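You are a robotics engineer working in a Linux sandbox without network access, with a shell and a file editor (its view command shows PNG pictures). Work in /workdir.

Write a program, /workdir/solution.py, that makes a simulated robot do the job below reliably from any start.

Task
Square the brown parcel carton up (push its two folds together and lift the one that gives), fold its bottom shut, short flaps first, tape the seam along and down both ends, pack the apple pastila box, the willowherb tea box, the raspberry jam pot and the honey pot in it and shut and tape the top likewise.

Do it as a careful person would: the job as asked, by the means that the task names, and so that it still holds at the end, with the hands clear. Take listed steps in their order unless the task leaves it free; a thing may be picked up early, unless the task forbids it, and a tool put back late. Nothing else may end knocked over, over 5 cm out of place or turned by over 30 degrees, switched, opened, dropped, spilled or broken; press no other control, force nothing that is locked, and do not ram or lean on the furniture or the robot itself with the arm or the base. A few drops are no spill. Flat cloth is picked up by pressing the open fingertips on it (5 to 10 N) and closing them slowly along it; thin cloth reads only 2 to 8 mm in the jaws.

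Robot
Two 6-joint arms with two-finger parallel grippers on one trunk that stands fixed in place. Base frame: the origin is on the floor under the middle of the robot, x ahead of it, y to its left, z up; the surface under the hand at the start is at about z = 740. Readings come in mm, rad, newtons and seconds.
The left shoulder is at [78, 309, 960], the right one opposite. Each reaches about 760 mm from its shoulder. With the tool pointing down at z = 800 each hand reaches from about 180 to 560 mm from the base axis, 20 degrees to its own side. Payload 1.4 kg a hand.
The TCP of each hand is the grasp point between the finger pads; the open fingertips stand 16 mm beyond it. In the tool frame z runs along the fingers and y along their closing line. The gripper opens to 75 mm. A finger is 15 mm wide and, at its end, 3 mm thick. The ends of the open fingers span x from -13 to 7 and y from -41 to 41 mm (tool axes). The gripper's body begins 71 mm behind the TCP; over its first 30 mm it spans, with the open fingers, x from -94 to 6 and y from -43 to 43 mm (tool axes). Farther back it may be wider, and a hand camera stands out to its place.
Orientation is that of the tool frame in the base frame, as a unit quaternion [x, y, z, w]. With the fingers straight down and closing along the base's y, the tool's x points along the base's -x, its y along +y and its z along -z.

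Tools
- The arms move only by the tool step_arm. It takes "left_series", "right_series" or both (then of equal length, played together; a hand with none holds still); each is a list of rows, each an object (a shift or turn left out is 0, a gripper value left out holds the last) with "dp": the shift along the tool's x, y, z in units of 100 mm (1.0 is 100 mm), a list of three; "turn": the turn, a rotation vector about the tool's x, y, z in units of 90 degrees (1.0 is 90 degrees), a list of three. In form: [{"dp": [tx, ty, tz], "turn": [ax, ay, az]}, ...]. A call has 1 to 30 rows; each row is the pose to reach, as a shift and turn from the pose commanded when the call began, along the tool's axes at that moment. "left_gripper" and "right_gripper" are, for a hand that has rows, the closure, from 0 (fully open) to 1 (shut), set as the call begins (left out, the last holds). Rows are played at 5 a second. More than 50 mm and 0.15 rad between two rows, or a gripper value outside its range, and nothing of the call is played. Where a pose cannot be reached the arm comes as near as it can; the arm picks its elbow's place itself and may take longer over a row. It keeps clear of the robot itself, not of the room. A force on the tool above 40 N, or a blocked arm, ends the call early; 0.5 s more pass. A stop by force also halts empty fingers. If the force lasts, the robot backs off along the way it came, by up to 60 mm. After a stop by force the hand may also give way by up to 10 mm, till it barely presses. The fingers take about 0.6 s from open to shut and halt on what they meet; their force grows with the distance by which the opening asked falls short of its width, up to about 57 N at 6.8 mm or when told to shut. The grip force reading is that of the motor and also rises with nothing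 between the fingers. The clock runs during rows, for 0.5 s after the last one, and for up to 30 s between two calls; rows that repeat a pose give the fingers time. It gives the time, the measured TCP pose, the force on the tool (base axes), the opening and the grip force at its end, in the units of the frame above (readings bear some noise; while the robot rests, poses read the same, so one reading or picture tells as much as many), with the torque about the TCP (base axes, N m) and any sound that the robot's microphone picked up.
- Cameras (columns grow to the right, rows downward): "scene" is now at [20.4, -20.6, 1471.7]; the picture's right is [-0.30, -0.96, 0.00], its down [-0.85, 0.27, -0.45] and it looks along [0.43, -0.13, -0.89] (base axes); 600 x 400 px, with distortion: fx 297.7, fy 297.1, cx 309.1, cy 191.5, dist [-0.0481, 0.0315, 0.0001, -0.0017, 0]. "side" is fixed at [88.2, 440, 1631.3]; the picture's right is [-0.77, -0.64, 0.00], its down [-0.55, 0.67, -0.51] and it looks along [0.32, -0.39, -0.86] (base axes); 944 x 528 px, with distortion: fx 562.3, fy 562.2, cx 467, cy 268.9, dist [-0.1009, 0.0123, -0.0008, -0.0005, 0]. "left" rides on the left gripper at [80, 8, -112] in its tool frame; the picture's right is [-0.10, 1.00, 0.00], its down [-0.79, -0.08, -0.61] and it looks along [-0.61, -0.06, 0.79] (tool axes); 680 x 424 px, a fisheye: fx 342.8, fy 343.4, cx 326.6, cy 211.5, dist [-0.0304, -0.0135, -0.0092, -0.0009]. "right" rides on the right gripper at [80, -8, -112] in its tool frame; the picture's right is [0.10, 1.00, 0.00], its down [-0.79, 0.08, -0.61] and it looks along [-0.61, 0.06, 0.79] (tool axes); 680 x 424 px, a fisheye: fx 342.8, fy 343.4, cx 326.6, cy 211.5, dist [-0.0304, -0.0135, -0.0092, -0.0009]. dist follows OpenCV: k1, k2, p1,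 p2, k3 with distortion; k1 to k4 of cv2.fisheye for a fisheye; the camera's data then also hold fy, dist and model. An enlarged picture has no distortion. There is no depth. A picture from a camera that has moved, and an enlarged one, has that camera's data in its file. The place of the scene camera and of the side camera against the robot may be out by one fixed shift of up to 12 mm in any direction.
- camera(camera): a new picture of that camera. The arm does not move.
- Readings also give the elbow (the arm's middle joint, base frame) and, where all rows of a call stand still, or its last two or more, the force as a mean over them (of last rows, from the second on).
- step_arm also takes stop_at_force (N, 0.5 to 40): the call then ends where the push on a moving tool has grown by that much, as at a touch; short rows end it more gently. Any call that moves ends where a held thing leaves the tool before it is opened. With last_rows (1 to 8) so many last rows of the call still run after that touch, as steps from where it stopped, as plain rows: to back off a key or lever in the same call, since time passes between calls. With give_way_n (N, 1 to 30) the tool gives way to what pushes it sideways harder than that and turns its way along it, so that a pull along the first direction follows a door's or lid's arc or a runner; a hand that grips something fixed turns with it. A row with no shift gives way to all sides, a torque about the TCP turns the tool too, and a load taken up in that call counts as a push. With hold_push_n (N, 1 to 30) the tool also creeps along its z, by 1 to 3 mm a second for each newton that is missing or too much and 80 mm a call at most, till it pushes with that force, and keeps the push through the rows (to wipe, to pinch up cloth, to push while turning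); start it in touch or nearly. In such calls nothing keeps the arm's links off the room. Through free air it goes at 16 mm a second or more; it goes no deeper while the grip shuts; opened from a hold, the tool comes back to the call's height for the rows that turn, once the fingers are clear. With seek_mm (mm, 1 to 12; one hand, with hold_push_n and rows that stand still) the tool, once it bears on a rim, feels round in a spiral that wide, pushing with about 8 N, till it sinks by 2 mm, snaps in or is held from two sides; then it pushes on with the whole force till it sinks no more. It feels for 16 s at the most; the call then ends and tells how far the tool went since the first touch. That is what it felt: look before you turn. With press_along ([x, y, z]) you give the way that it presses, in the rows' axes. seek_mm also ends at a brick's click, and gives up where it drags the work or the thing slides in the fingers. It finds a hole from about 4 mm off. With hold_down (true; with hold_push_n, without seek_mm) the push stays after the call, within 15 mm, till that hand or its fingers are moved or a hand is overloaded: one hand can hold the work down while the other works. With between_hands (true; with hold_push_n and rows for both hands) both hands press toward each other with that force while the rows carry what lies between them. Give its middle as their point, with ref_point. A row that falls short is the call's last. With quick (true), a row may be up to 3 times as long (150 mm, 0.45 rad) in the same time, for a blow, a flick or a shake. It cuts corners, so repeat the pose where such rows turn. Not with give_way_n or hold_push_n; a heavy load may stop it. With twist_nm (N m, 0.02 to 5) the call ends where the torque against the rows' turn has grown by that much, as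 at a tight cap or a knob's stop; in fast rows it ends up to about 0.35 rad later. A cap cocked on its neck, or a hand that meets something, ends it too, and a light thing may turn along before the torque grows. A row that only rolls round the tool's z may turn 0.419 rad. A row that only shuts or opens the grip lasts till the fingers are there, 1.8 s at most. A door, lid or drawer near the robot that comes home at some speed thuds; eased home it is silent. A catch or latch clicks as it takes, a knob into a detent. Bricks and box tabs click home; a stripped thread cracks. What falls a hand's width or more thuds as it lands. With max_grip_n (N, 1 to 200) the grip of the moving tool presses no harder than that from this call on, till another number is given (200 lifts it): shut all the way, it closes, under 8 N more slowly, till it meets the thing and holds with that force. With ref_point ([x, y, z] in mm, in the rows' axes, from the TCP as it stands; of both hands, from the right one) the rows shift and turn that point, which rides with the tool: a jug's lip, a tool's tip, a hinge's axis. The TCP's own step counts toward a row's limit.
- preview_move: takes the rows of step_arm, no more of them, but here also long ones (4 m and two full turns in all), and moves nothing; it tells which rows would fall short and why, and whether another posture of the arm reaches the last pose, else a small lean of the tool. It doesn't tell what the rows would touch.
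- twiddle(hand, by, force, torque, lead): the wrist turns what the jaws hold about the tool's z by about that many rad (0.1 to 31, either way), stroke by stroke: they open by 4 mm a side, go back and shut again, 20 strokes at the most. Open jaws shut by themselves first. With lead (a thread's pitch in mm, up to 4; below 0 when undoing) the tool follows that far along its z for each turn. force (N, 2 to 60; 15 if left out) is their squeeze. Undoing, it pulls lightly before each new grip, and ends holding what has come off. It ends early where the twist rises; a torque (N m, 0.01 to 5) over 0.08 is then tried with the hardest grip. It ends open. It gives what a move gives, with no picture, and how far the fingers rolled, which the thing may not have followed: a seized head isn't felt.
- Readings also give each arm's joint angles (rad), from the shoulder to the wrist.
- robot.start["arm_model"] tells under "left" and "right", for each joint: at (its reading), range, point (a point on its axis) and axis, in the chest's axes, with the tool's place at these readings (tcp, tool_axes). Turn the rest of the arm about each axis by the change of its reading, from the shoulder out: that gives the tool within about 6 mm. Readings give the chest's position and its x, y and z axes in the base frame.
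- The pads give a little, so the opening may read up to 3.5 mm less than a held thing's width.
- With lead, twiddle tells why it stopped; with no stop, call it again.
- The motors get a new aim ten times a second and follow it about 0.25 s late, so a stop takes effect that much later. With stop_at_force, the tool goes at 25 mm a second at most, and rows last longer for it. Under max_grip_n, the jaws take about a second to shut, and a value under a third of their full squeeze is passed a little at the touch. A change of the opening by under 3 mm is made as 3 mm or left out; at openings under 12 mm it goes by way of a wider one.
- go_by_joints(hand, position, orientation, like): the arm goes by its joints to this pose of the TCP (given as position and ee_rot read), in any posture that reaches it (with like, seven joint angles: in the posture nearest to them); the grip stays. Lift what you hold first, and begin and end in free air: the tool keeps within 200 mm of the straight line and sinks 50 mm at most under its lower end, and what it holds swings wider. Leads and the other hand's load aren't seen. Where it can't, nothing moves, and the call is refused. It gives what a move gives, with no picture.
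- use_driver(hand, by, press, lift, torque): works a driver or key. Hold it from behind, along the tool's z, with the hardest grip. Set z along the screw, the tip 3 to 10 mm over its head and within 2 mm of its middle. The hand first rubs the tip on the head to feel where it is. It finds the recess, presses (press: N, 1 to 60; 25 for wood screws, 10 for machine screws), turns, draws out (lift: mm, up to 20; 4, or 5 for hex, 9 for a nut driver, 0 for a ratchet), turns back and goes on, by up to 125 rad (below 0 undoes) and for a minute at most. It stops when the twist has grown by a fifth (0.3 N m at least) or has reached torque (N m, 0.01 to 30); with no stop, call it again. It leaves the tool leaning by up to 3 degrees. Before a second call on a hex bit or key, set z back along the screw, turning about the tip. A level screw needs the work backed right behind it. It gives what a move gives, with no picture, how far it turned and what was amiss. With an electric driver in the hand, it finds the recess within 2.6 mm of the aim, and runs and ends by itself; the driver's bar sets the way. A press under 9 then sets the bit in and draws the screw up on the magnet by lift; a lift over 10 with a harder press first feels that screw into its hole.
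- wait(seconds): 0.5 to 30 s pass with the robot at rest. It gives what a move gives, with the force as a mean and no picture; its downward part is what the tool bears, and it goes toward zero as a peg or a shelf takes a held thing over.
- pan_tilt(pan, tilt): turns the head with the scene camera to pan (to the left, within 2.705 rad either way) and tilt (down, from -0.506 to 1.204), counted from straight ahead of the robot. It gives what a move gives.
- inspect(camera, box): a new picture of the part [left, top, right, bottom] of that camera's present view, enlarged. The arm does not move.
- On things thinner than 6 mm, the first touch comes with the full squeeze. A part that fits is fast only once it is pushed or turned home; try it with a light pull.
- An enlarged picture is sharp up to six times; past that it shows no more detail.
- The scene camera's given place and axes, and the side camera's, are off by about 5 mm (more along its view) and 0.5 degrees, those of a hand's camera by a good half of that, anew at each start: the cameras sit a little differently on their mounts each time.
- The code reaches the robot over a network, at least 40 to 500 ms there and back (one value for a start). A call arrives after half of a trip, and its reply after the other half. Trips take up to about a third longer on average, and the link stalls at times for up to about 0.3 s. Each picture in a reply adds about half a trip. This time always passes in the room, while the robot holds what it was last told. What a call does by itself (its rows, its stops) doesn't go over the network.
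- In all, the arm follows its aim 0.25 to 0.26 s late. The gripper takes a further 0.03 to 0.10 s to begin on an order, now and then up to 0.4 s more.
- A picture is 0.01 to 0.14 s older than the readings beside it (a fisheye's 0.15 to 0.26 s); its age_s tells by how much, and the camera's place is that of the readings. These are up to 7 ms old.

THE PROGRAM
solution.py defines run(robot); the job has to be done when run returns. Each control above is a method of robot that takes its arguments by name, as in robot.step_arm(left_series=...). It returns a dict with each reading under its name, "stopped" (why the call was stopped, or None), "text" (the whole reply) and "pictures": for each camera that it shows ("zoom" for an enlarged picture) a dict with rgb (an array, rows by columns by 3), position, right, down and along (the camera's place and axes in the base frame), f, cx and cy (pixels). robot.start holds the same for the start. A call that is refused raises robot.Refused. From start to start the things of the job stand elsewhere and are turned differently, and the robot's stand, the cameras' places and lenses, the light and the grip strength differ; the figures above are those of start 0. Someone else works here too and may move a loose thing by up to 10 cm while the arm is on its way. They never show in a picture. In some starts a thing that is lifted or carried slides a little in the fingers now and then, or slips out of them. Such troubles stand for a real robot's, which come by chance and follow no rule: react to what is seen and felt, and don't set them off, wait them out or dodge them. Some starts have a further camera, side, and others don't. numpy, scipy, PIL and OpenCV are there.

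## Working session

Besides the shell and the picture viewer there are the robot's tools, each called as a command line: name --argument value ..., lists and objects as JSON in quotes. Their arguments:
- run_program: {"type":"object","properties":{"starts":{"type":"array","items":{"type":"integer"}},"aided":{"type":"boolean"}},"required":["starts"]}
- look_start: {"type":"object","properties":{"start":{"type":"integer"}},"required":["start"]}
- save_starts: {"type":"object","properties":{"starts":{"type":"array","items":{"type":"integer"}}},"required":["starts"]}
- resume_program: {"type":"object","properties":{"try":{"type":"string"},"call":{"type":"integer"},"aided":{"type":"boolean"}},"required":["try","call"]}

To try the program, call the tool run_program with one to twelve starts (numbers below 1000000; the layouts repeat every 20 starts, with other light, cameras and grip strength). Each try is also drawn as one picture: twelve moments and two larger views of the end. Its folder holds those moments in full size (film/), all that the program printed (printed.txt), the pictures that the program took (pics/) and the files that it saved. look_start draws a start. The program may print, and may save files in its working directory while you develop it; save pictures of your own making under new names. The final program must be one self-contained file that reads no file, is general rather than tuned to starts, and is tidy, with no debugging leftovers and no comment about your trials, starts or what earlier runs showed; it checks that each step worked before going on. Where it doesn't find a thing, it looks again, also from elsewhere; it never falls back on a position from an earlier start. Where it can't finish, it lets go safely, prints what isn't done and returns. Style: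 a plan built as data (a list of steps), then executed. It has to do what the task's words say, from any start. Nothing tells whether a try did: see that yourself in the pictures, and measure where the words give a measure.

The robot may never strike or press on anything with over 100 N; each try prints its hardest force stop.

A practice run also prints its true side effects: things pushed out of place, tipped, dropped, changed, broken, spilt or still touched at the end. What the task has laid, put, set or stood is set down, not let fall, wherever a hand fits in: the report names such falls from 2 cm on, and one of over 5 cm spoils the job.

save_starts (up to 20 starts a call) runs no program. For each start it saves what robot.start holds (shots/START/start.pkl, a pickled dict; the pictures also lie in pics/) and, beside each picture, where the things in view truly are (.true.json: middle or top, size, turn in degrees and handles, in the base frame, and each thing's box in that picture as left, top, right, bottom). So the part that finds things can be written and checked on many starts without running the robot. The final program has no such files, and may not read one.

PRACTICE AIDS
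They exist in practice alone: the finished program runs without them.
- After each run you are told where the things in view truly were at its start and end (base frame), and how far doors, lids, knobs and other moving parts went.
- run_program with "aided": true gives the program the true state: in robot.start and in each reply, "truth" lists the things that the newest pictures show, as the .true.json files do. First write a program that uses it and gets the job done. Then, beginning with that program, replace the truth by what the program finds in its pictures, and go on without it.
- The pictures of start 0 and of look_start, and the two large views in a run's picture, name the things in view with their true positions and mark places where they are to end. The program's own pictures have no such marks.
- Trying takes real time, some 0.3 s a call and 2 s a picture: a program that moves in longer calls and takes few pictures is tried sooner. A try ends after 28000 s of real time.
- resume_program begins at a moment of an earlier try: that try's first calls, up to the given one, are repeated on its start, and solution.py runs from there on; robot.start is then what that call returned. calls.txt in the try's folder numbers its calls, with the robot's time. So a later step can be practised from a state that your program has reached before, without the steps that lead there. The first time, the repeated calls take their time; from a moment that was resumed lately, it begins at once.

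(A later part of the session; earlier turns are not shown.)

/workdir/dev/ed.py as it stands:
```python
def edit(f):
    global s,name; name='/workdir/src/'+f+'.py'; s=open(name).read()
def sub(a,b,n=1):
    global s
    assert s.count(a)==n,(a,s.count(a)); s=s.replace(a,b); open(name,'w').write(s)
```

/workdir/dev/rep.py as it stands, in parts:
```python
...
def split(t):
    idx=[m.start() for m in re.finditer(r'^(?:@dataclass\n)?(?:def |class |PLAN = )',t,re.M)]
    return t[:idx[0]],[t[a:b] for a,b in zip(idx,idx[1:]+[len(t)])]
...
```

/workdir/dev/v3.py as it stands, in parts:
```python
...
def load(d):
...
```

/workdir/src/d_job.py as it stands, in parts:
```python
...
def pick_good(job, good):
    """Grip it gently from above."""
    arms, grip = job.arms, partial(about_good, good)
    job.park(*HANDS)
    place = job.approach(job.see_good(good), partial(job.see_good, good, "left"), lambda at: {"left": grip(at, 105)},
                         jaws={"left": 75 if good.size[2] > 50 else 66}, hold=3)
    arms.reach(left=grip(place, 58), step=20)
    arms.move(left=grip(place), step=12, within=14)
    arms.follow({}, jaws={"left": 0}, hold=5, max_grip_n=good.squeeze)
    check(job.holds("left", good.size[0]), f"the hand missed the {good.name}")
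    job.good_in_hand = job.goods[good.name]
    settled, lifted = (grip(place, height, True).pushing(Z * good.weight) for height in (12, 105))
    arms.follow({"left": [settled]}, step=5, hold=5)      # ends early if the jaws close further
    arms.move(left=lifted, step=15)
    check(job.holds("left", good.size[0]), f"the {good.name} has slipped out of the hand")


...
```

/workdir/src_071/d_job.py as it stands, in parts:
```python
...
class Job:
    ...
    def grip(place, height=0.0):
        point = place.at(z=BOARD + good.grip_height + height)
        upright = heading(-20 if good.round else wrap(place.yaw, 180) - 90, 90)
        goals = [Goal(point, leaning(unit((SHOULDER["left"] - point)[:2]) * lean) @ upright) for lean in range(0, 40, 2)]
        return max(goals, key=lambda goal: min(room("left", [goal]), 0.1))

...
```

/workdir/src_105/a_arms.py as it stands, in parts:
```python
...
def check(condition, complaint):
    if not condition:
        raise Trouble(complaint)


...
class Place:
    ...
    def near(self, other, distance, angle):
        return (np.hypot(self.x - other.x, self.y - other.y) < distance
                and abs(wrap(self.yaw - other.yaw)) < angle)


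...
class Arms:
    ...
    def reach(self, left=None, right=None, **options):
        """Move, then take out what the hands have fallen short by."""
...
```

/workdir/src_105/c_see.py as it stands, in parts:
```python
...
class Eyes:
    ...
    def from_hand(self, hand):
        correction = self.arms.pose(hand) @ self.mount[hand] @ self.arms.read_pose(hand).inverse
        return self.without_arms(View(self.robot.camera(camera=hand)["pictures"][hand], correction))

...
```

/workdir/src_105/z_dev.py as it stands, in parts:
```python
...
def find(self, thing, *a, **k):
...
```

View /workdir/view/a.png

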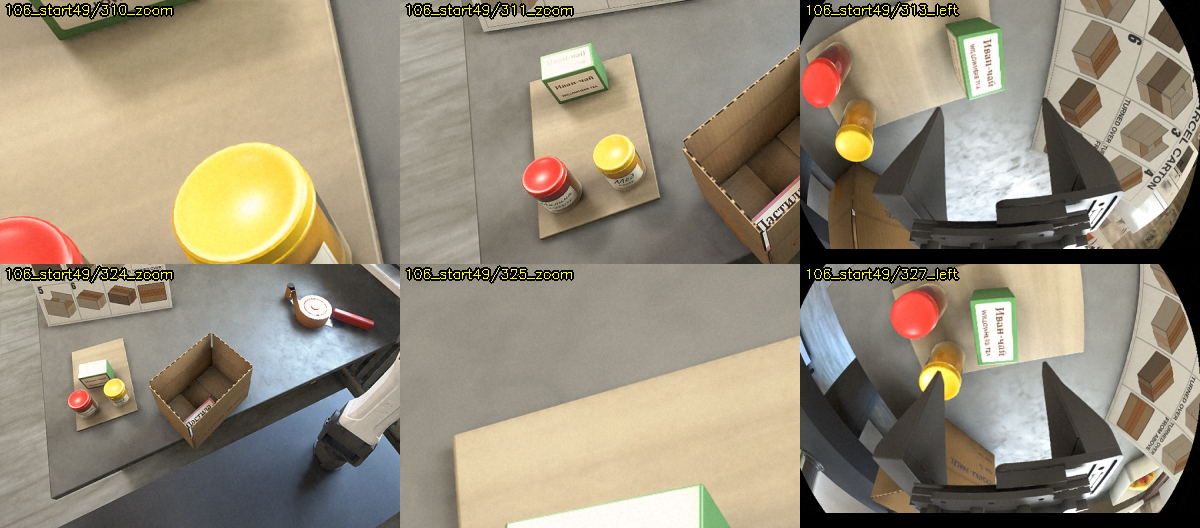

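```bash
cd /workdir && cat > /tmp/e.py <<'E'
exec(open('/workdir/dev/ed.py').read()); edit('d_job')
sub('''    arms.reach(left=grip(place, 58), step=20)
''','''    arms.reach(left=grip(place, 58), step=20)
    seen = job.eyes.find(job.goods[good.name], view=job.eyes.from_hand("left"))
    check(seen is None or seen.place.near(place, 14, 360), f"the {good.name} has left its place")
''')
E
python3 /tmp/e.py; cat src/z_dev.py; cat sum.sh tb.sh; ./mk.sh see
```

```text
# ================================================================ DEV HARNESS
import pickle, glob, json, os, traceback, time
np.set_printoptions(precision=1, suppress=True, linewidth=200)
def I(v): return '(' + ','.join(f'{round(float(np.nan_to_num(x, nan=-999)))}' for x in v) + ')'
def log(*a, **k):
    with open('log.txt', 'a') as f: f.write(' '.join(map(str, a)) + '\n')
print = log
def tstate(T, n):
    N = {k.replace('brown parcel carton', 'c'): t for k, t in T.items() if t['n'] == n}; o = ''
    if 'c' in N: c = N['c']; o += f"c{I(c['centre'])} y{c['yaw'] + 90:.0f} t{c['tilt']:.0f}"
    for k, t in sorted(N.items()):
        if 'now' in t and abs(t['now']) > 2.5 and abs(t['now'] - 90) > 0.7 and 'back wall' not in k and not ('right wall' in k and 'c left wall' in N): o += ' ' + ''.join(w[0] for w in k.split()[1:3]) + f"{t['now']:.0f}"
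    return o
class Proxy:
    def __init__(s, robot):
        s.robot, s.start, s.Refused, s.n, s.T, s.calls, s.job = robot, robot.start, robot.Refused, 0, {}, [], None
        s.take(robot.start)
    def take(s, r):
        for t in r.get('truth', []): s.T[t['name']] = dict(t, n=s.n)
    def __getattr__(s, name):
        def call(**kw):
            r = getattr(s.robot, name)(**kw); s.n += 1; s.take(r)
            s.calls.append(dict({k: v for k, v in r.items() if k not in ('pictures', 'text')}, n=s.n, call=name))
            for cam, p in r.get('pictures', {}).items():
                cv2.imwrite(f'v{s.n:03d}_{cam}.png', p['rgb'][..., ::-1]); s.calls[-1]['pic'] = {k: v for k, v in p.items() if k != 'rgb'}
            if name == 'step_arm':
                o = f'[{s.n}] ' + [f.name + ':' + str(f.lineno) for f in traceback.extract_stack() if f.name not in ('call', 'play', '<genexpr>', 'move', 'swing', 'reach', 'follow', 'roll', 'lower')][-1]
                for h in HANDS:
                    if h + '_series' in kw:
                        m = s.job.arms.skew[h].true(Goal(vec(*r[h + '_position']), Rotation.from_quat(r[h + '_ee_rot']).as_matrix()))
                        o += f" {h[0].upper()}{I(m.tip)} e{I(m.tip - s.job.arms.goal[h].tip)} F{I(r[h + '_ft_force'])} o{r[h + '_opening']:.0f}"
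                extra = [l[:130] for l in r['text'].split('\n') if 'out of reach' in l or l.startswith(('heard', 'stopped'))]
                log(o, '|', tstate(s.T, s.n), *extra)
            return r
        return call
_lead = Arms.lead
def lead(self, hand, goal):
    q, m = solve_joints(hand, goal)
    if m < 0 and getattr(lead, 'n', None) != self.robot.n: lead.n = self.robot.n; log(f'   !! reach {hand} {I(goal.p)} q{I(np.degrees(q))} {m:.2f}')
    return _lead(self, hand, goal)
Arms.lead = lead
_find = Eyes.find
def find(self, thing, *a, **k):
    P = self.robot
    if getattr(P.robot, 'dry', False) is True: return P.robot.find(thing)
    FITS.clear(); f = _find(self, thing, *a, **k); q = ' '.join(f'{r[1][0]:.1f}/{r[2][0]:.2f}' for r in FITS[:4])
    t = next((t for n, t in P.T.items() if n.endswith(thing.name)), None); o = ''
    if f and t:
        C = vec(*t['centre'])
        if thing.name == 'carton' and (f.end_up or f.taped): C = (C + P.T['brown parcel carton back wall']['centre']) / 2
        o = ' err' + I([f.place.x - C[0], f.place.y - C[1], wrap(f.place.yaw - t['yaw'], 90) * (len(f.turns) > 1)])
        if thing.name == 'carton': o += f' k{f.corner:.0f} f{I(f.flaps)}'
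    log(f'[{P.n}] . see', thing.name, I((f.place.x, f.place.y, f.place.yaw)) + o if f else 'NONE', q); return f
Eyes.find = find; _fit = fit; FITS = []
def fit(*a, **k): FITS.append(_fit(*a, **k)); return FITS[-1]
_held = Eyes.find_held
def held(self, *a):
    if getattr(self.robot.robot, 'dry', False) is True: return a[3][0]
    FITS.clear(); f = _held(self, *a); m = f and f @ NECK_GRASP
    log(f'[{self.robot.n}] . held', m and I(m.p) + I(np.degrees(rotvec(m.R))), ' '.join(f'{r[1][0]:.2f}/{r[2][0]:.2f}' for r in FITS)); return f
Eyes.find_held = held
class Saver(pickle.Pickler):
    def persistent_id(s, o):
        if isinstance(o, Proxy): return 'robot'
        if isinstance(o, type) and globals().get(o.__name__) is o and o.__module__ == __name__: return o.__name__
class Halt(BaseException): pass
_run, _Job = run, Job
def run(robot):
    P = Proxy(robot); first = 0; G = globals()
    if RESUME:
        class Loader(pickle.Unpickler):
            def persistent_load(s, k): return P if k == 'robot' else globals()[k]
        first = RESUME[1]; job, P.n, P.T = Loader(open(glob.glob(f'/workdir/runs/{RESUME[0]}*/ck{first}.pkl')[0], 'rb')).load()
        fresh = _Job(P)
        for a, b in ((job, fresh), (job.arms, fresh.arms), (job.eyes, fresh.eyes)):
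            for k, v in vars(b).items(): vars(a).setdefault(k, v)
    else: job = _Job(P)
    P.job = job; i = 0; plan = []
    def logged(i, action):
        def act(job, *a):
            if not os.path.exists(f'ck{i}.pkl'): Saver(open(f'ck{i}.pkl', 'wb')).dump((job, P.n, P.T))
            log(f'=== {i} @{P.n} {action.__name__} t={job.arms.reading["clock"]:.0f} cpu={time.process_time():.0f}' + ' retry' * (job.attempt > 0))
            if i >= STOP: raise Halt
            action(job, *a)
        return act
    for name, steps in PLAN:
        plan.append((name, [Step(logged(i + k, st.action), *st.arguments, when=lambda job, st=st, n=i + k: (n >= first or job.attempt > 0) and st.when(job)) for k, st in enumerate(steps)])); i += len(steps)
    try:
        for name, steps in plan:
            if not carry_out(job, 'TROUBLE ' + name, steps): log('GAVE UP'); break
        else: log(f'=== {i} @{P.n} ALL DONE t={job.arms.reading["clock"]:.0f}')
    except Halt: pass
    except Exception: log('CRASH', traceback.format_exc()[-900:])
    try: job.eyes.close_up(job.carton.place.at(z=90), 200); robot.pan_tilt(pan=2.6, tilt=-0.5)
    except Exception: pass
    pickle.dump(P.calls, open('calls.pkl', 'wb'))
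ATTEMPTS = 6
#!/bin/bash
# sum.sh RUN [n]: outcome of each start, with n lines before each trouble
cd /workdir; for d in $(ls -d runs/$1* | sort -V); do echo "## $d $(grep -E 'ALL DONE|GAVE UP|CRASH' $d/log.txt)"; grep -E -B${2:-0} "TROUBLE" $d/log.txt | grep -v '^--' | cut -c1-200; done
#!/bin/bash
# tb.sh RUN_startN before after [which trouble]
cd /workdir; n=$(grep -n TROUBLE runs/$1/log.txt | sed -n ${4:-1}p | cut -d: -f1); sed -n "$((n-$2)),$((n+$3))p" runs/$1/log.txt | sed "${SED:-s/| c(.*t90//}" | cut -c1-${W:-140}
```

run_program --starts '[46,49]' --aided true

```text
start 46: the program ran to its end; ended at 969 s after 450 calls; force stops 0; side effects: none; picture: runs/107_start46/film.png
truly, at the start (base frame, mm): brown parcel carton middle [432.0, -151.0, 742.0], turned -80.0 degrees; apple pastila box middle [479.0, 97.0, 765.0], turned -73.0 degrees; brown parcel carton inside top [388.0, -159.0, 813.0], turned -80.0 degrees; willowherb tea box middle [560.0, 122.0, 783.0], turned -73.0 degrees; raspberry jam pot middle [382.0, 113.0, 785.0], turned -73.0 degrees; honey pot middle [408.0, 29.0, 785.0], turned -73.0 degrees; brown parcel carton left bottom flap middle [346.0, -136.0, 748.0], turned to 0.0 degrees (shut 90.0, open 0.0); brown parcel carton front bottom flap middle [347.0, -166.0, 742.0], turned to 0.0 degrees (shut 90.0, open 0.0); brown parcel carton left wall middle [427.0, -121.0, 748.0], turned to 2.0 degrees (shut 90.0, open 0.0); brown parcel carton back bottom flap middle [372.0, -304.0, 751.0], turned to 0.0 degrees (shut 90.0, open 0.0); brown parcel carton right bottom flap middle [381.0, -333.0, 744.0], turned to -0.0 degrees (shut 90.0, open 0.0); brown parcel carton back wall middle [457.0, -288.0, 751.0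], turned to 178.0 degrees (shut 90.0, open 0.0); brown parcel carton left top flap middle [508.0, -106.0, 748.0], turned to 0.0 degrees (shut 90.0, open 0.0); brown parcel carton front top flap middle [517.0, -135.0, 742.0], turned to 0.0 degrees (shut 90.0, open 0.0); brown parcel carton right wall middle [462.0, -318.0, 744.0], turned to 2.0 degrees (shut 90.0, open 0.0); brown parcel carton back top flap middle [542.0, -273.0, 751.0], turned to 0.0 degrees (shut 90.0, open 0.0)
truly, at the end (base frame, mm): brown parcel carton middle [520.0, -179.0, 792.0], turned -90.0 degrees; apple pastila box middle [416.0, -135.0, 765.0], turned -91.0 degrees; brown parcel carton inside top [448.0, -179.0, 748.0], turned -90.0 degrees; willowherb tea box middle [474.0, -121.0, 782.0], turned -95.0 degrees; raspberry jam pot middle [416.0, -237.0, 784.0], turned -56.0 degrees; honey pot middle [476.0, -235.0, 784.0], turned 124.0 degrees; radio tuning knob middle [392.0, -802.0, 946.0], turned to 0.0 degrees (shut 0.0, open 270.0); radio volume knob middle [438.0, -802.0, 946.0], turned to 0.0 degrees (shut 0.0, open 270.0); red tape gun middle [454.0, -575.0, 769.0], turned -7.0 degrees; radio middle [490.0, -854.0, 986.0], turned -180.0 degrees; brown parcel carton right wall middle [448.0, -281.0, 792.0], turned to 89.8 degrees (shut 90.0, open 0.0); brown parcel carton right top flap middle [448.0, -246.0, 839.0], turned to 90.0 degrees (shut 90.0, open 0.0)
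truly, parts that move: brown parcel carton left bottom flap turns from 90 (shut) to 0 (open) degrees: 0 at the start, -1.3 to 106 on the way, 89.7 at the end; brown parcel carton front bottom flap turns from 90 (shut) to 0 (open) degrees: 0 at the start, -1 to 90.3 on the way, 90 at the end; brown parcel carton left wall turns from 90 (shut) to 0 (open) degrees: 2 at the start, 2 to 135 on the way, 89.8 at the end; brown parcel carton back bottom flap turns from 90 (shut) to 0 (open) degrees: 0 at the start, -3.7 to 90.3 on the way, 90 at the end; brown parcel carton right bottom flap turns from 90 (shut) to 0 (open) degrees: -0 at the start, -0 to 108.3 on the way, 89.7 at the end; brown parcel carton back wall turns from 90 (shut) to 0 (open) degrees: 178 at the start, 45 to 178 on the way, 90.2 at the end; brown parcel carton left top flap turns from 90 (shut) to 0 (open) degrees: 0 at the start, 0 to 104.4 on the way, 90 at the end; brown parcel carton front top flap turns from 90 (shut) to 0 (open) degrees: 0 at the start, -1.8 to 90.3 on the way, 90.3 at the end

start 49: the program ran to its end; ended at 1110 s after 459 calls; force stops 0; side effects: none; picture: runs/107_start49/film.png
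truly, at the start (base frame, mm): brown parcel carton middle [420.0, -141.0, 742.0], turned -66.0 degrees; apple pastila box middle [512.0, 134.0, 765.0], turned -94.0 degrees; brown parcel carton inside top [379.0, -159.0, 813.0], turned -66.0 degrees; willowherb tea box middle [596.0, 129.0, 783.0], turned -94.0 degrees; raspberry jam pot middle [427.0, 184.0, 785.0], turned -94.0 degrees; honey pot middle [422.0, 96.0, 785.0], turned -94.0 degrees; brown parcel carton left bottom flap middle [332.0, -147.0, 748.0], turned to 0.0 degrees (shut 90.0, open 0.0); brown parcel carton front bottom flap middle [341.0, -176.0, 742.0], turned to 0.0 degrees (shut 90.0, open 0.0); brown parcel carton back bottom flap middle [397.0, -304.0, 751.0], turned to 0.0 degrees (shut 90.0, open 0.0); brown parcel carton left wall middle [408.0, -113.0, 748.0], turned to 2.0 degrees (shut 90.0, open 0.0); brown parcel carton back wall middle [476.0, -269.0, 751.0], turned to 178.0 degrees (shut 90.0, open 0.0); brown parcel carton left top flap middle [483.0, -80.0, 748.0], turned to 0.0 degrees (shut 90.0, open 0.0); brown parcel carton front top flap middle [499.0, -106.0, 742.0], turned to 0.0 degrees (shut 90.0, open 0.0); brown parcel carton back top flap middle [555.0, -234.0, 751.0], turned to 0.0 degrees (shut 90.0, open 0.0); red tape gun middle [452.0, -569.0, 769.0], turned 4.0 degrees; parcel goods board middle [504.0, 135.0, 744.0], turned -94.0 degrees
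truly, at the end (base frame, mm): brown parcel carton middle [509.0, -179.0, 792.0], turned -87.0 degrees; apple pastila box middle [404.0, -140.0, 765.0], turned -88.0 degrees; brown parcel carton inside top [438.0, -183.0, 748.0], turned -87.0 degrees; willowherb tea box middle [462.0, -131.0, 782.0], turned -94.0 degrees; raspberry jam pot middle [410.0, -240.0, 784.0], turned -74.0 degrees; honey pot middle [475.0, -237.0, 784.0], turned 104.0 degrees; radio tuning knob middle [391.0, -803.0, 946.0], turned to 0.0 degrees (shut 0.0, open 270.0); radio volume knob middle [438.0, -803.0, 946.0], turned to 0.0 degrees (shut 0.0, open 270.0); red tape gun middle [451.0, -571.0, 769.0], turned 4.0 degrees; radio middle [490.0, -854.0, 986.0], turned 180.0 degrees; brown parcel carton right wall middle [443.0, -284.0, 792.0], turned to 90.0 degrees (shut 90.0, open 0.0); brown parcel carton right top flap middle [441.0, -249.0, 839.0], turned to 90.0 degrees (shut 90.0, open 0.0)
truly, parts that move: brown parcel carton left bottom flap turns from 90 (shut) to 0 (open) degrees: 0 at the start, -0.5 to 103.2 on the way, 89.7 at the end; brown parcel carton front bottom flap turns from 90 (shut) to 0 (open) degrees: 0 at the start, -0.1 to 90.4 on the way, 90 at the end; brown parcel carton back bottom flap turns from 90 (shut) to 0 (open) degrees: 0 at the start, -4.5 to 90.3 on the way, 90 at the end; brown parcel carton left wall turns from 90 (shut) to 0 (open) degrees: 2 at the start, 2 to 135 on the way, 90 at the end; brown parcel carton back wall turns from 90 (shut) to 0 (open) degrees: 178 at the start, 45 to 178 on the way, 90 at the end; brown parcel carton left top flap turns from 90 (shut) to 0 (open) degrees: 0 at the start, -2.2 to 104.4 on the way, 90 at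 the end; brown parcel carton front top flap turns from 90 (shut) to 0 (open) degrees: 0 at the start, -1.4 to 90.3 on the way, 90.3 at the end; brown parcel carton back top flap turns from 90 (shut) to 0 (open) degrees: 0 at the start, -1.1 to 90.4 on the way, 90.3 at the end
```

```bash
cd /workdir; ./sum.sh 107 3; for s in 46 49; do grep -E "see (apple|will|rasp|honey)" runs/107_start$s/log.txt | cut -c1-110; done; grep -A12 "=== 34" runs/107_start46/log.txt | cut -c1-170; cat dev/tr.py
```

```text
## runs/107_start46 === 48 @448 ALL DONE t=965
## runs/107_start49 === 48 @456 ALL DONE t=1104
[235] . see apple pastila box (470,91,17) err(-9,-6,0) 0.8/0.12 0.9/0.75
[237] . see apple pastila box (475,92,16) err(-4,-5,-1) 1.0/0.97
[240] . see apple pastila box (476,94,17) err(-3,-3,0) 1.0/0.92
[255] . see willowherb tea box (551,115,17) err(-9,-7,0) 0.8/0.02 0.4/1.00
[257] . see willowherb tea box (558,114,18) err(-2,-8,1) 1.0/0.65 1.0/0.65
[260] . see willowherb tea box (558,116,16) err(-2,-6,-1) 1.0/0.89
[275] . see raspberry jam pot NONE 1.0/0.00 0.1/1.00
[276] . see raspberry jam pot (373,107,-1) err(-9,-6,0) 1.0/0.00 1.0/0.95
[278] . see raspberry jam pot (375,111,-4) err(-7,-2,0) 1.0/1.00
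[280] . see raspberry jam pot (376,113,-1) err(-6,0,0) 1.0/0.95
[295] . see honey pot (399,23,-2) err(-9,-6,0) 1.0/0.00 0.4/1.00
[297] . see honey pot (402,25,-1) err(-6,-4,0) 1.0/0.96
[300] . see honey pot (403,27,5) err(-5,-2,0) 1.0/0.62 1.0/0.64
[233] . see apple pastila box NONE 1.0/0.00 0.5/0.14
[234] . see apple pastila box (510,129,-4) err(-2,-5,0) 1.0/0.28 1.0/0.90
[236] . see apple pastila box (514,131,-4) err(2,-3,0) 1.0/1.00
[239] . see apple pastila box (514,134,-4) err(2,0,0) 1.0/0.97
[254] . see willowherb tea box NONE 1.0/0.02 0.2/1.00
[255] . see willowherb tea box (595,123,-3) err(-1,-6,1) 1.0/0.14 1.0/1.00
[257] . see willowherb tea box (599,124,-4) err(3,-5,0) 1.0/0.66 1.0/0.62
[260] . see willowherb tea box (600,126,-3) err(4,-3,1) 1.0/0.61 1.0/0.61
[275] . see raspberry jam pot NONE 1.0/0.00 0.2/0.89
[276] . see raspberry jam pot (424,179,5) err(-3,-5,0) 1.0/0.00 1.0/0.88
[278] . see raspberry jam pot (427,183,2) err(0,-1,0) 1.0/0.98
[280] . see raspberry jam pot (428,185,5) err(1,1,0) 1.0/0.66 1.0/0.65
[295] . see honey pot (418,92,-1) err(-4,-4,0) 1.0/0.00 0.6/0.87
[297] . see honey pot (422,95,5) err(0,-1,0) 1.0/0.95
[299] . see honey pot (423,96,10) err(1,0,0) 1.0/0.95
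[301] . see honey pot (422,97,9) err(0,1,0) 1.0/0.70 1.0/0.75
=== 34 @314 shift_carton t=663 cpu=16
[315] approach:940 L(264,19,925) e(-1,0,1) F(-1,0,0) o0 R(365,-254,921) e(-1,-1,-3) F(0,0,1) o0 | c(392,-90,792) y21 t90
[316] . see carton (316,-118,21) err(-9,-3,0) k90 f(2,0,1,2) 1.0/0.99
[317] take_by_end_walls:1123 L(272,-5,829) e(-1,0,1) F(0,1,1) o0 R(359,-231,829) e(0,0,1) F(-1,0,1) o0 | c(392,-90,792) y21 t90
[318] take_by_end_walls:1124 L(277,-15,825) e(-2,5,-3) F(0,4,1) o0 R(352,-219,827) e(-1,-2,-1) F(1,-3,0) o0 | c(392,-90,792) y21 t90
[319] take_by_end_walls:1125 L(279,-18,827) e(0,2,-1) F(-5,14,0) o0 R(349,-215,828) e(-4,1,0) F(4,-11,0) o0 | c(392,-90,792) y21 t90
[320] shift_carton:1144 L(299,-71,828) e(3,6,-3) F(-4,15,1) o0 R(326,-279,827) e(-10,5,-4) F(3,-11,-2) o0 | c(395,-163,792) y8 t90
[321] shift_carton:1145 L(409,-83,827) e(-21,-8,-4) F(-4,11,0) o0 R(436,-287,827) e(2,-2,-4) F(-1,-10,-2) o0 | c(505,-173,792) y8 t90
[322] shift_carton:1145 L(425,-76,828) e(-5,-1,-3) F(-2,9,0) o0 R(434,-283,828) e(0,2,-3) F(0,-10,-1) o0 | c(513,-174,792) y3 t90
[323] shift_carton:1145 L(430,-75,829) e(0,0,-2) F(-4,12,0) o0 | c(515,-176,792) y1 t90
[324] leave_end_walls:1129 L(428,-50,826) e(-2,0,-2) F(0,-2,0) o0 R(434,-309,829) e(0,1,1) F(-2,2,1) o0 | c(513,-176,792) y1 t90
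[325] leave_end_walls:1130 L(428,-26,969) e(-1,-1,-1) F(0,0,-2) o0 R(433,-334,970) e(-1,1,0) F(-2,0,-2) o0 | c(513,-176,792) y1 t90
[326] . see carton (431,-181,1) err(-10,-3,0) k90 f(1,0,0,2) 1.0/0.97
"""tr.py RUN name-part from to : truth of a thing over the calls (only changes)"""
import pickle,sys,glob,numpy as np
C=pickle.load(open(glob.glob('/workdir/runs/'+sys.argv[1]+'*')[0]+'/calls.pkl','rb')); last=None
for c in C:
    if len(sys.argv)>3 and not int(sys.argv[3])<=c['n']<=int(sys.argv[4]): continue
    for t in c.get('truth',[]):
        if t['name'].endswith(sys.argv[2]):
            v=np.array([*t['centre'],t.get('yaw',0),t.get('tilt',0),t.get('now',0)],float)
            if last is None or np.abs(v-last).max()>float(sys.argv[5] if len(sys.argv)>5 else 2.5): print(c['n'],v.round().astype(int).tolist(),end='; '); last=v
print()
```

```bash
cd /workdir && cat > dev/moved.py <<'E'
"""moved.py: jumps of things while no hand is shut on them"""
import pickle,glob,sys,numpy as np
n=0
for f in sorted(glob.glob('/workdir/runs/*/calls.pkl')):
    run=f.split('/')[-2]
    if int(run[:3])<int(sys.argv[1]): continue
    try: C=pickle.load(open(f,'rb'))
    except Exception: continue
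    if len(C)<250: continue
    n+=1; last={}
    for i,c in enumerate(C):
        for t in c.get('truth',[]):
            nm=t['name']
            if not nm.endswith(('box','pot','gun')): continue
            p=np.array(t['centre'])
            if nm in last:
                j,q=last[nm]
                h='right' if 'gun' in nm else 'left'
                w=22 if 'gun' in nm else 45 if 'box' in nm else 52
                held=any(abs(C[k][h+'_opening']-w)<6 and np.linalg.norm(np.array(C[k][h+'_position'])-x)<130 for k in range(j,i+1) if h+'_opening' in C[k] for x in (p,q))
                if np.linalg.norm(p-q)>14 and not held and (q[1]>-20 or 'gun' in nm): print(run,C[j]['n'],c['n'],nm.split()[-2],q,p,t.get('tilt'))
            last[nm]=(i,p)
print(n,'runs')
E
python3 dev/moved.py 70 | cut -c1-130 | tail -40
```

```text
076_start18 49 50 tape [ 414. -601.  799.] [ 417. -602.  770.] 1
085_start20 230 231 tape [ 415. -119.  991.] [415.  17. 962.] 94
085_start20 231 232 tape [415.  17. 962.] [414.  15. 939.] 94
085_start20 237 238 tape [412.  27. 908.] [411.  26. 931.] 93
085_start20 242 243 tape [415.  40. 931.] [ 415. -262. 1073.] 90
085_start20 243 244 tape [ 415. -262. 1073.] [ 410. -423. 1069.] 89
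085_start20 245 246 tape [ 407. -486. 1031.] [ 487. -568.  924.] 3
085_start20 246 247 tape [ 487. -568.  924.] [ 485. -569.  813.] 4
085_start20 247 248 tape [ 485. -569.  813.] [ 484. -569.  789.] 4
085_start20 248 249 tape [ 484. -569.  789.] [ 488. -571.  769.] 0
094_start1031 442 443 tape [ 402. -686.  797.] [ 411. -706.  789.] 90
099_start34 183 184 tape [ 365. -657.  769.] [ 430. -583.  773.] 174
099_start34 198 199 tape [ 478. -567.  797.] [ 453. -557.  800.] 90
099_start34 199 200 tape [ 453. -557.  800.] [ 397. -605.  789.] 90
099_start34 204 205 tape [ 397. -605.  789.] [ 316. -524.  769.] 0
099_start34 216 217 tape [ 589. -727.  794.] [ 549. -698.  794.] 80
099_start34 217 218 tape [ 549. -698.  794.] [ 579. -674.  915.] 71
099_start34 218 219 tape [ 579. -674.  915.] [ 433. -615.  771.] 1
099_start34 263 264 tape [ 472. -658.  769.] [ 478. -584.  769.] 0
099_start34 337 338 tape [ 520. -685.  769.] [ 497. -579.  769.] 0
103_start34 183 184 tape [ 488. -712.  769.] [ 432. -547.  769.] 0
103_start34 224 225 tape [ 529. -684.  769.] [ 447. -549.  772.] 9
103_start34 266 267 tape [ 540. -571.  769.] [ 477. -525.  772.] 7
103_start34 308 309 tape [ 555. -727.  769.] [ 447. -548.  771.] 6
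103_start34 348 349 tape [ 482. -468.  827.] [ 538. -409.  827.] 90
103_start34 355 356 tape [ 538. -405.  827.] [ 596. -422.  806.] 90
103_start34 356 357 tape [ 596. -422.  806.] [ 618. -421.  789.] 90
103_start34 358 359 tape [ 617. -421.  789.] [ 592. -417.  789.] 90
103_start34 363 364 tape [ 592. -417.  789.] [ 530. -335.  769.] 0
103_start34 404 405 tape [ 481. -746.  769.] [ 423. -549.  769.] 0
104_start37 181 182 tape [ 591. -618.  769.] [ 466. -528.  769.] 0
104_start37 218 219 tape [ 667. -577.  769.] [ 473. -509.  769.] 0
104_start40 432 433 tape [ 417. -548.  826.] [ 319. -570.  767.] 176
104_start40 461 462 tape [ 304. -571.  769.] [ 360. -520.  773.] 175
104_start40 487 488 tape [ 552. -603.  800.] [ 557. -581.  789.] 90
104_start40 499 500 tape [ 555. -589.  795.] [ 472. -547.  769.] 0
104_start42 600 601 tape [ 396. -612.  789.] [ 491. -529.  769.] 0
105_start37 247 248 tea [602.  74. 783.] [584.  98. 783.] 0
105_start37 249 250 tea [585.  98. 783.] [601.  90. 783.] 0
49 runs
```

```bash
cd /workdir && python3 dev/moved.py 70 | grep -v tape | cut -c1-130; echo; grep -H "TROUBLE" runs/0[7-9]*/log.txt runs/10[4-7]*/log.txt | grep -v "runs/09[7-9]" | sed 's/runs\///; s/\/log.txt:TROUBLE//; s/; the commanded.*//' | grep -E "left the tool|slipped|slid|missed|stay where|left its place" | cut -c1-170 | uniq -c
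```

```text
071_start4 285 286 tea [582. 128. 782.] [620. 134. 782.] 0
071_start5 323 324 tea [410.  -8. 791.] [485.  40. 822.] 16
071_start5 325 326 tea [489.  39. 824.] [503.  21. 830.] 19
071_start5 327 328 tea [508.  13. 830.] [491.  20. 840.] 24
071_start5 328 329 tea [491.  20. 840.] [421. -12. 782.] 0
071_start5 329 330 tea [421. -12. 782.] [437. -17. 782.] 0
071_start5 334 335 tea [428. -11. 782.] [414. -43. 782.] 0
105_start37 247 248 tea [602.  74. 783.] [584.  98. 783.] 0
105_start37 249 250 tea [585.  98. 783.] [601.  90. 783.] 0
49 runs

      1 072_start5 pack the willowherb tea box: a move was stopped (stopped in row 3 (left hand): the held thing left the tool
      1 072_start8 pack the willowherb tea box: a move was stopped (stopped in row 4 (left hand): the held thing left the tool
      1 073_start11 shut and tape the bottom: a thing does not stay where it is
      1 073_start15 pack the willowherb tea box: the willowherb tea box has slipped out of the hand
      3 075_start19 shut and tape the top: the carton has left its place
      1 083_start16 x: the tape gun has slid in the fingers
      2 084_start16 x: the tape gun has slid in the fingers
      2 085_start20 shut and tape the bottom: the tape gun has slid in the fingers
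      1 085_start22 shut and tape the bottom: a move was stopped (stopped in row 7 (right hand): the held thing left the tool
      1 085_start22 pack the willowherb tea box: a move was stopped (stopped in row 4 (left hand): the held thing left the tool
      1 094_start1031 shut and tape the top: a move was stopped (stopped in row 4 (right hand): the held thing left the tool
      1 095_start28 put the tape gun back: a move was stopped (stopped in row 6 (right hand): the held thing left the tool
      1 095_start29 shut and tape the top: a move was stopped (stopped in row 13 (right hand): the held thing left the tool
      1 104_start37 shut and tape the bottom: a move was stopped (stopped in row 12 (right hand): the held thing left the tool
      1 104_start37 shut and tape the bottom: a move was stopped (stopped in row 14 (right hand): the held thing left the tool
      1 104_start40 shut and tape the top: a move was stopped (stopped in row 4 (right hand): the held thing left the tool
      1 104_start42 pack the raspberry jam pot: a move was stopped (stopped in row 4 (left hand): the held thing left the tool
      1 104_start42 pack the raspberry jam pot: a move was stopped (stopped in row 6 (left hand): the held thing left the tool
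      1 104_start42 shut and tape the top: a move was stopped (stopped in row 7 (right hand): the held thing left the tool
      1 104_start43 shut and tape the bottom: a move was stopped (stopped in row 1 (right hand): the held thing left the tool
      1 105_start37 pack the apple pastila box: a move was stopped (stopped in row 6 (left hand): the held thing left the tool
      1 105_start42 shut and tape the top: the tape gun has slid in the fingers
```

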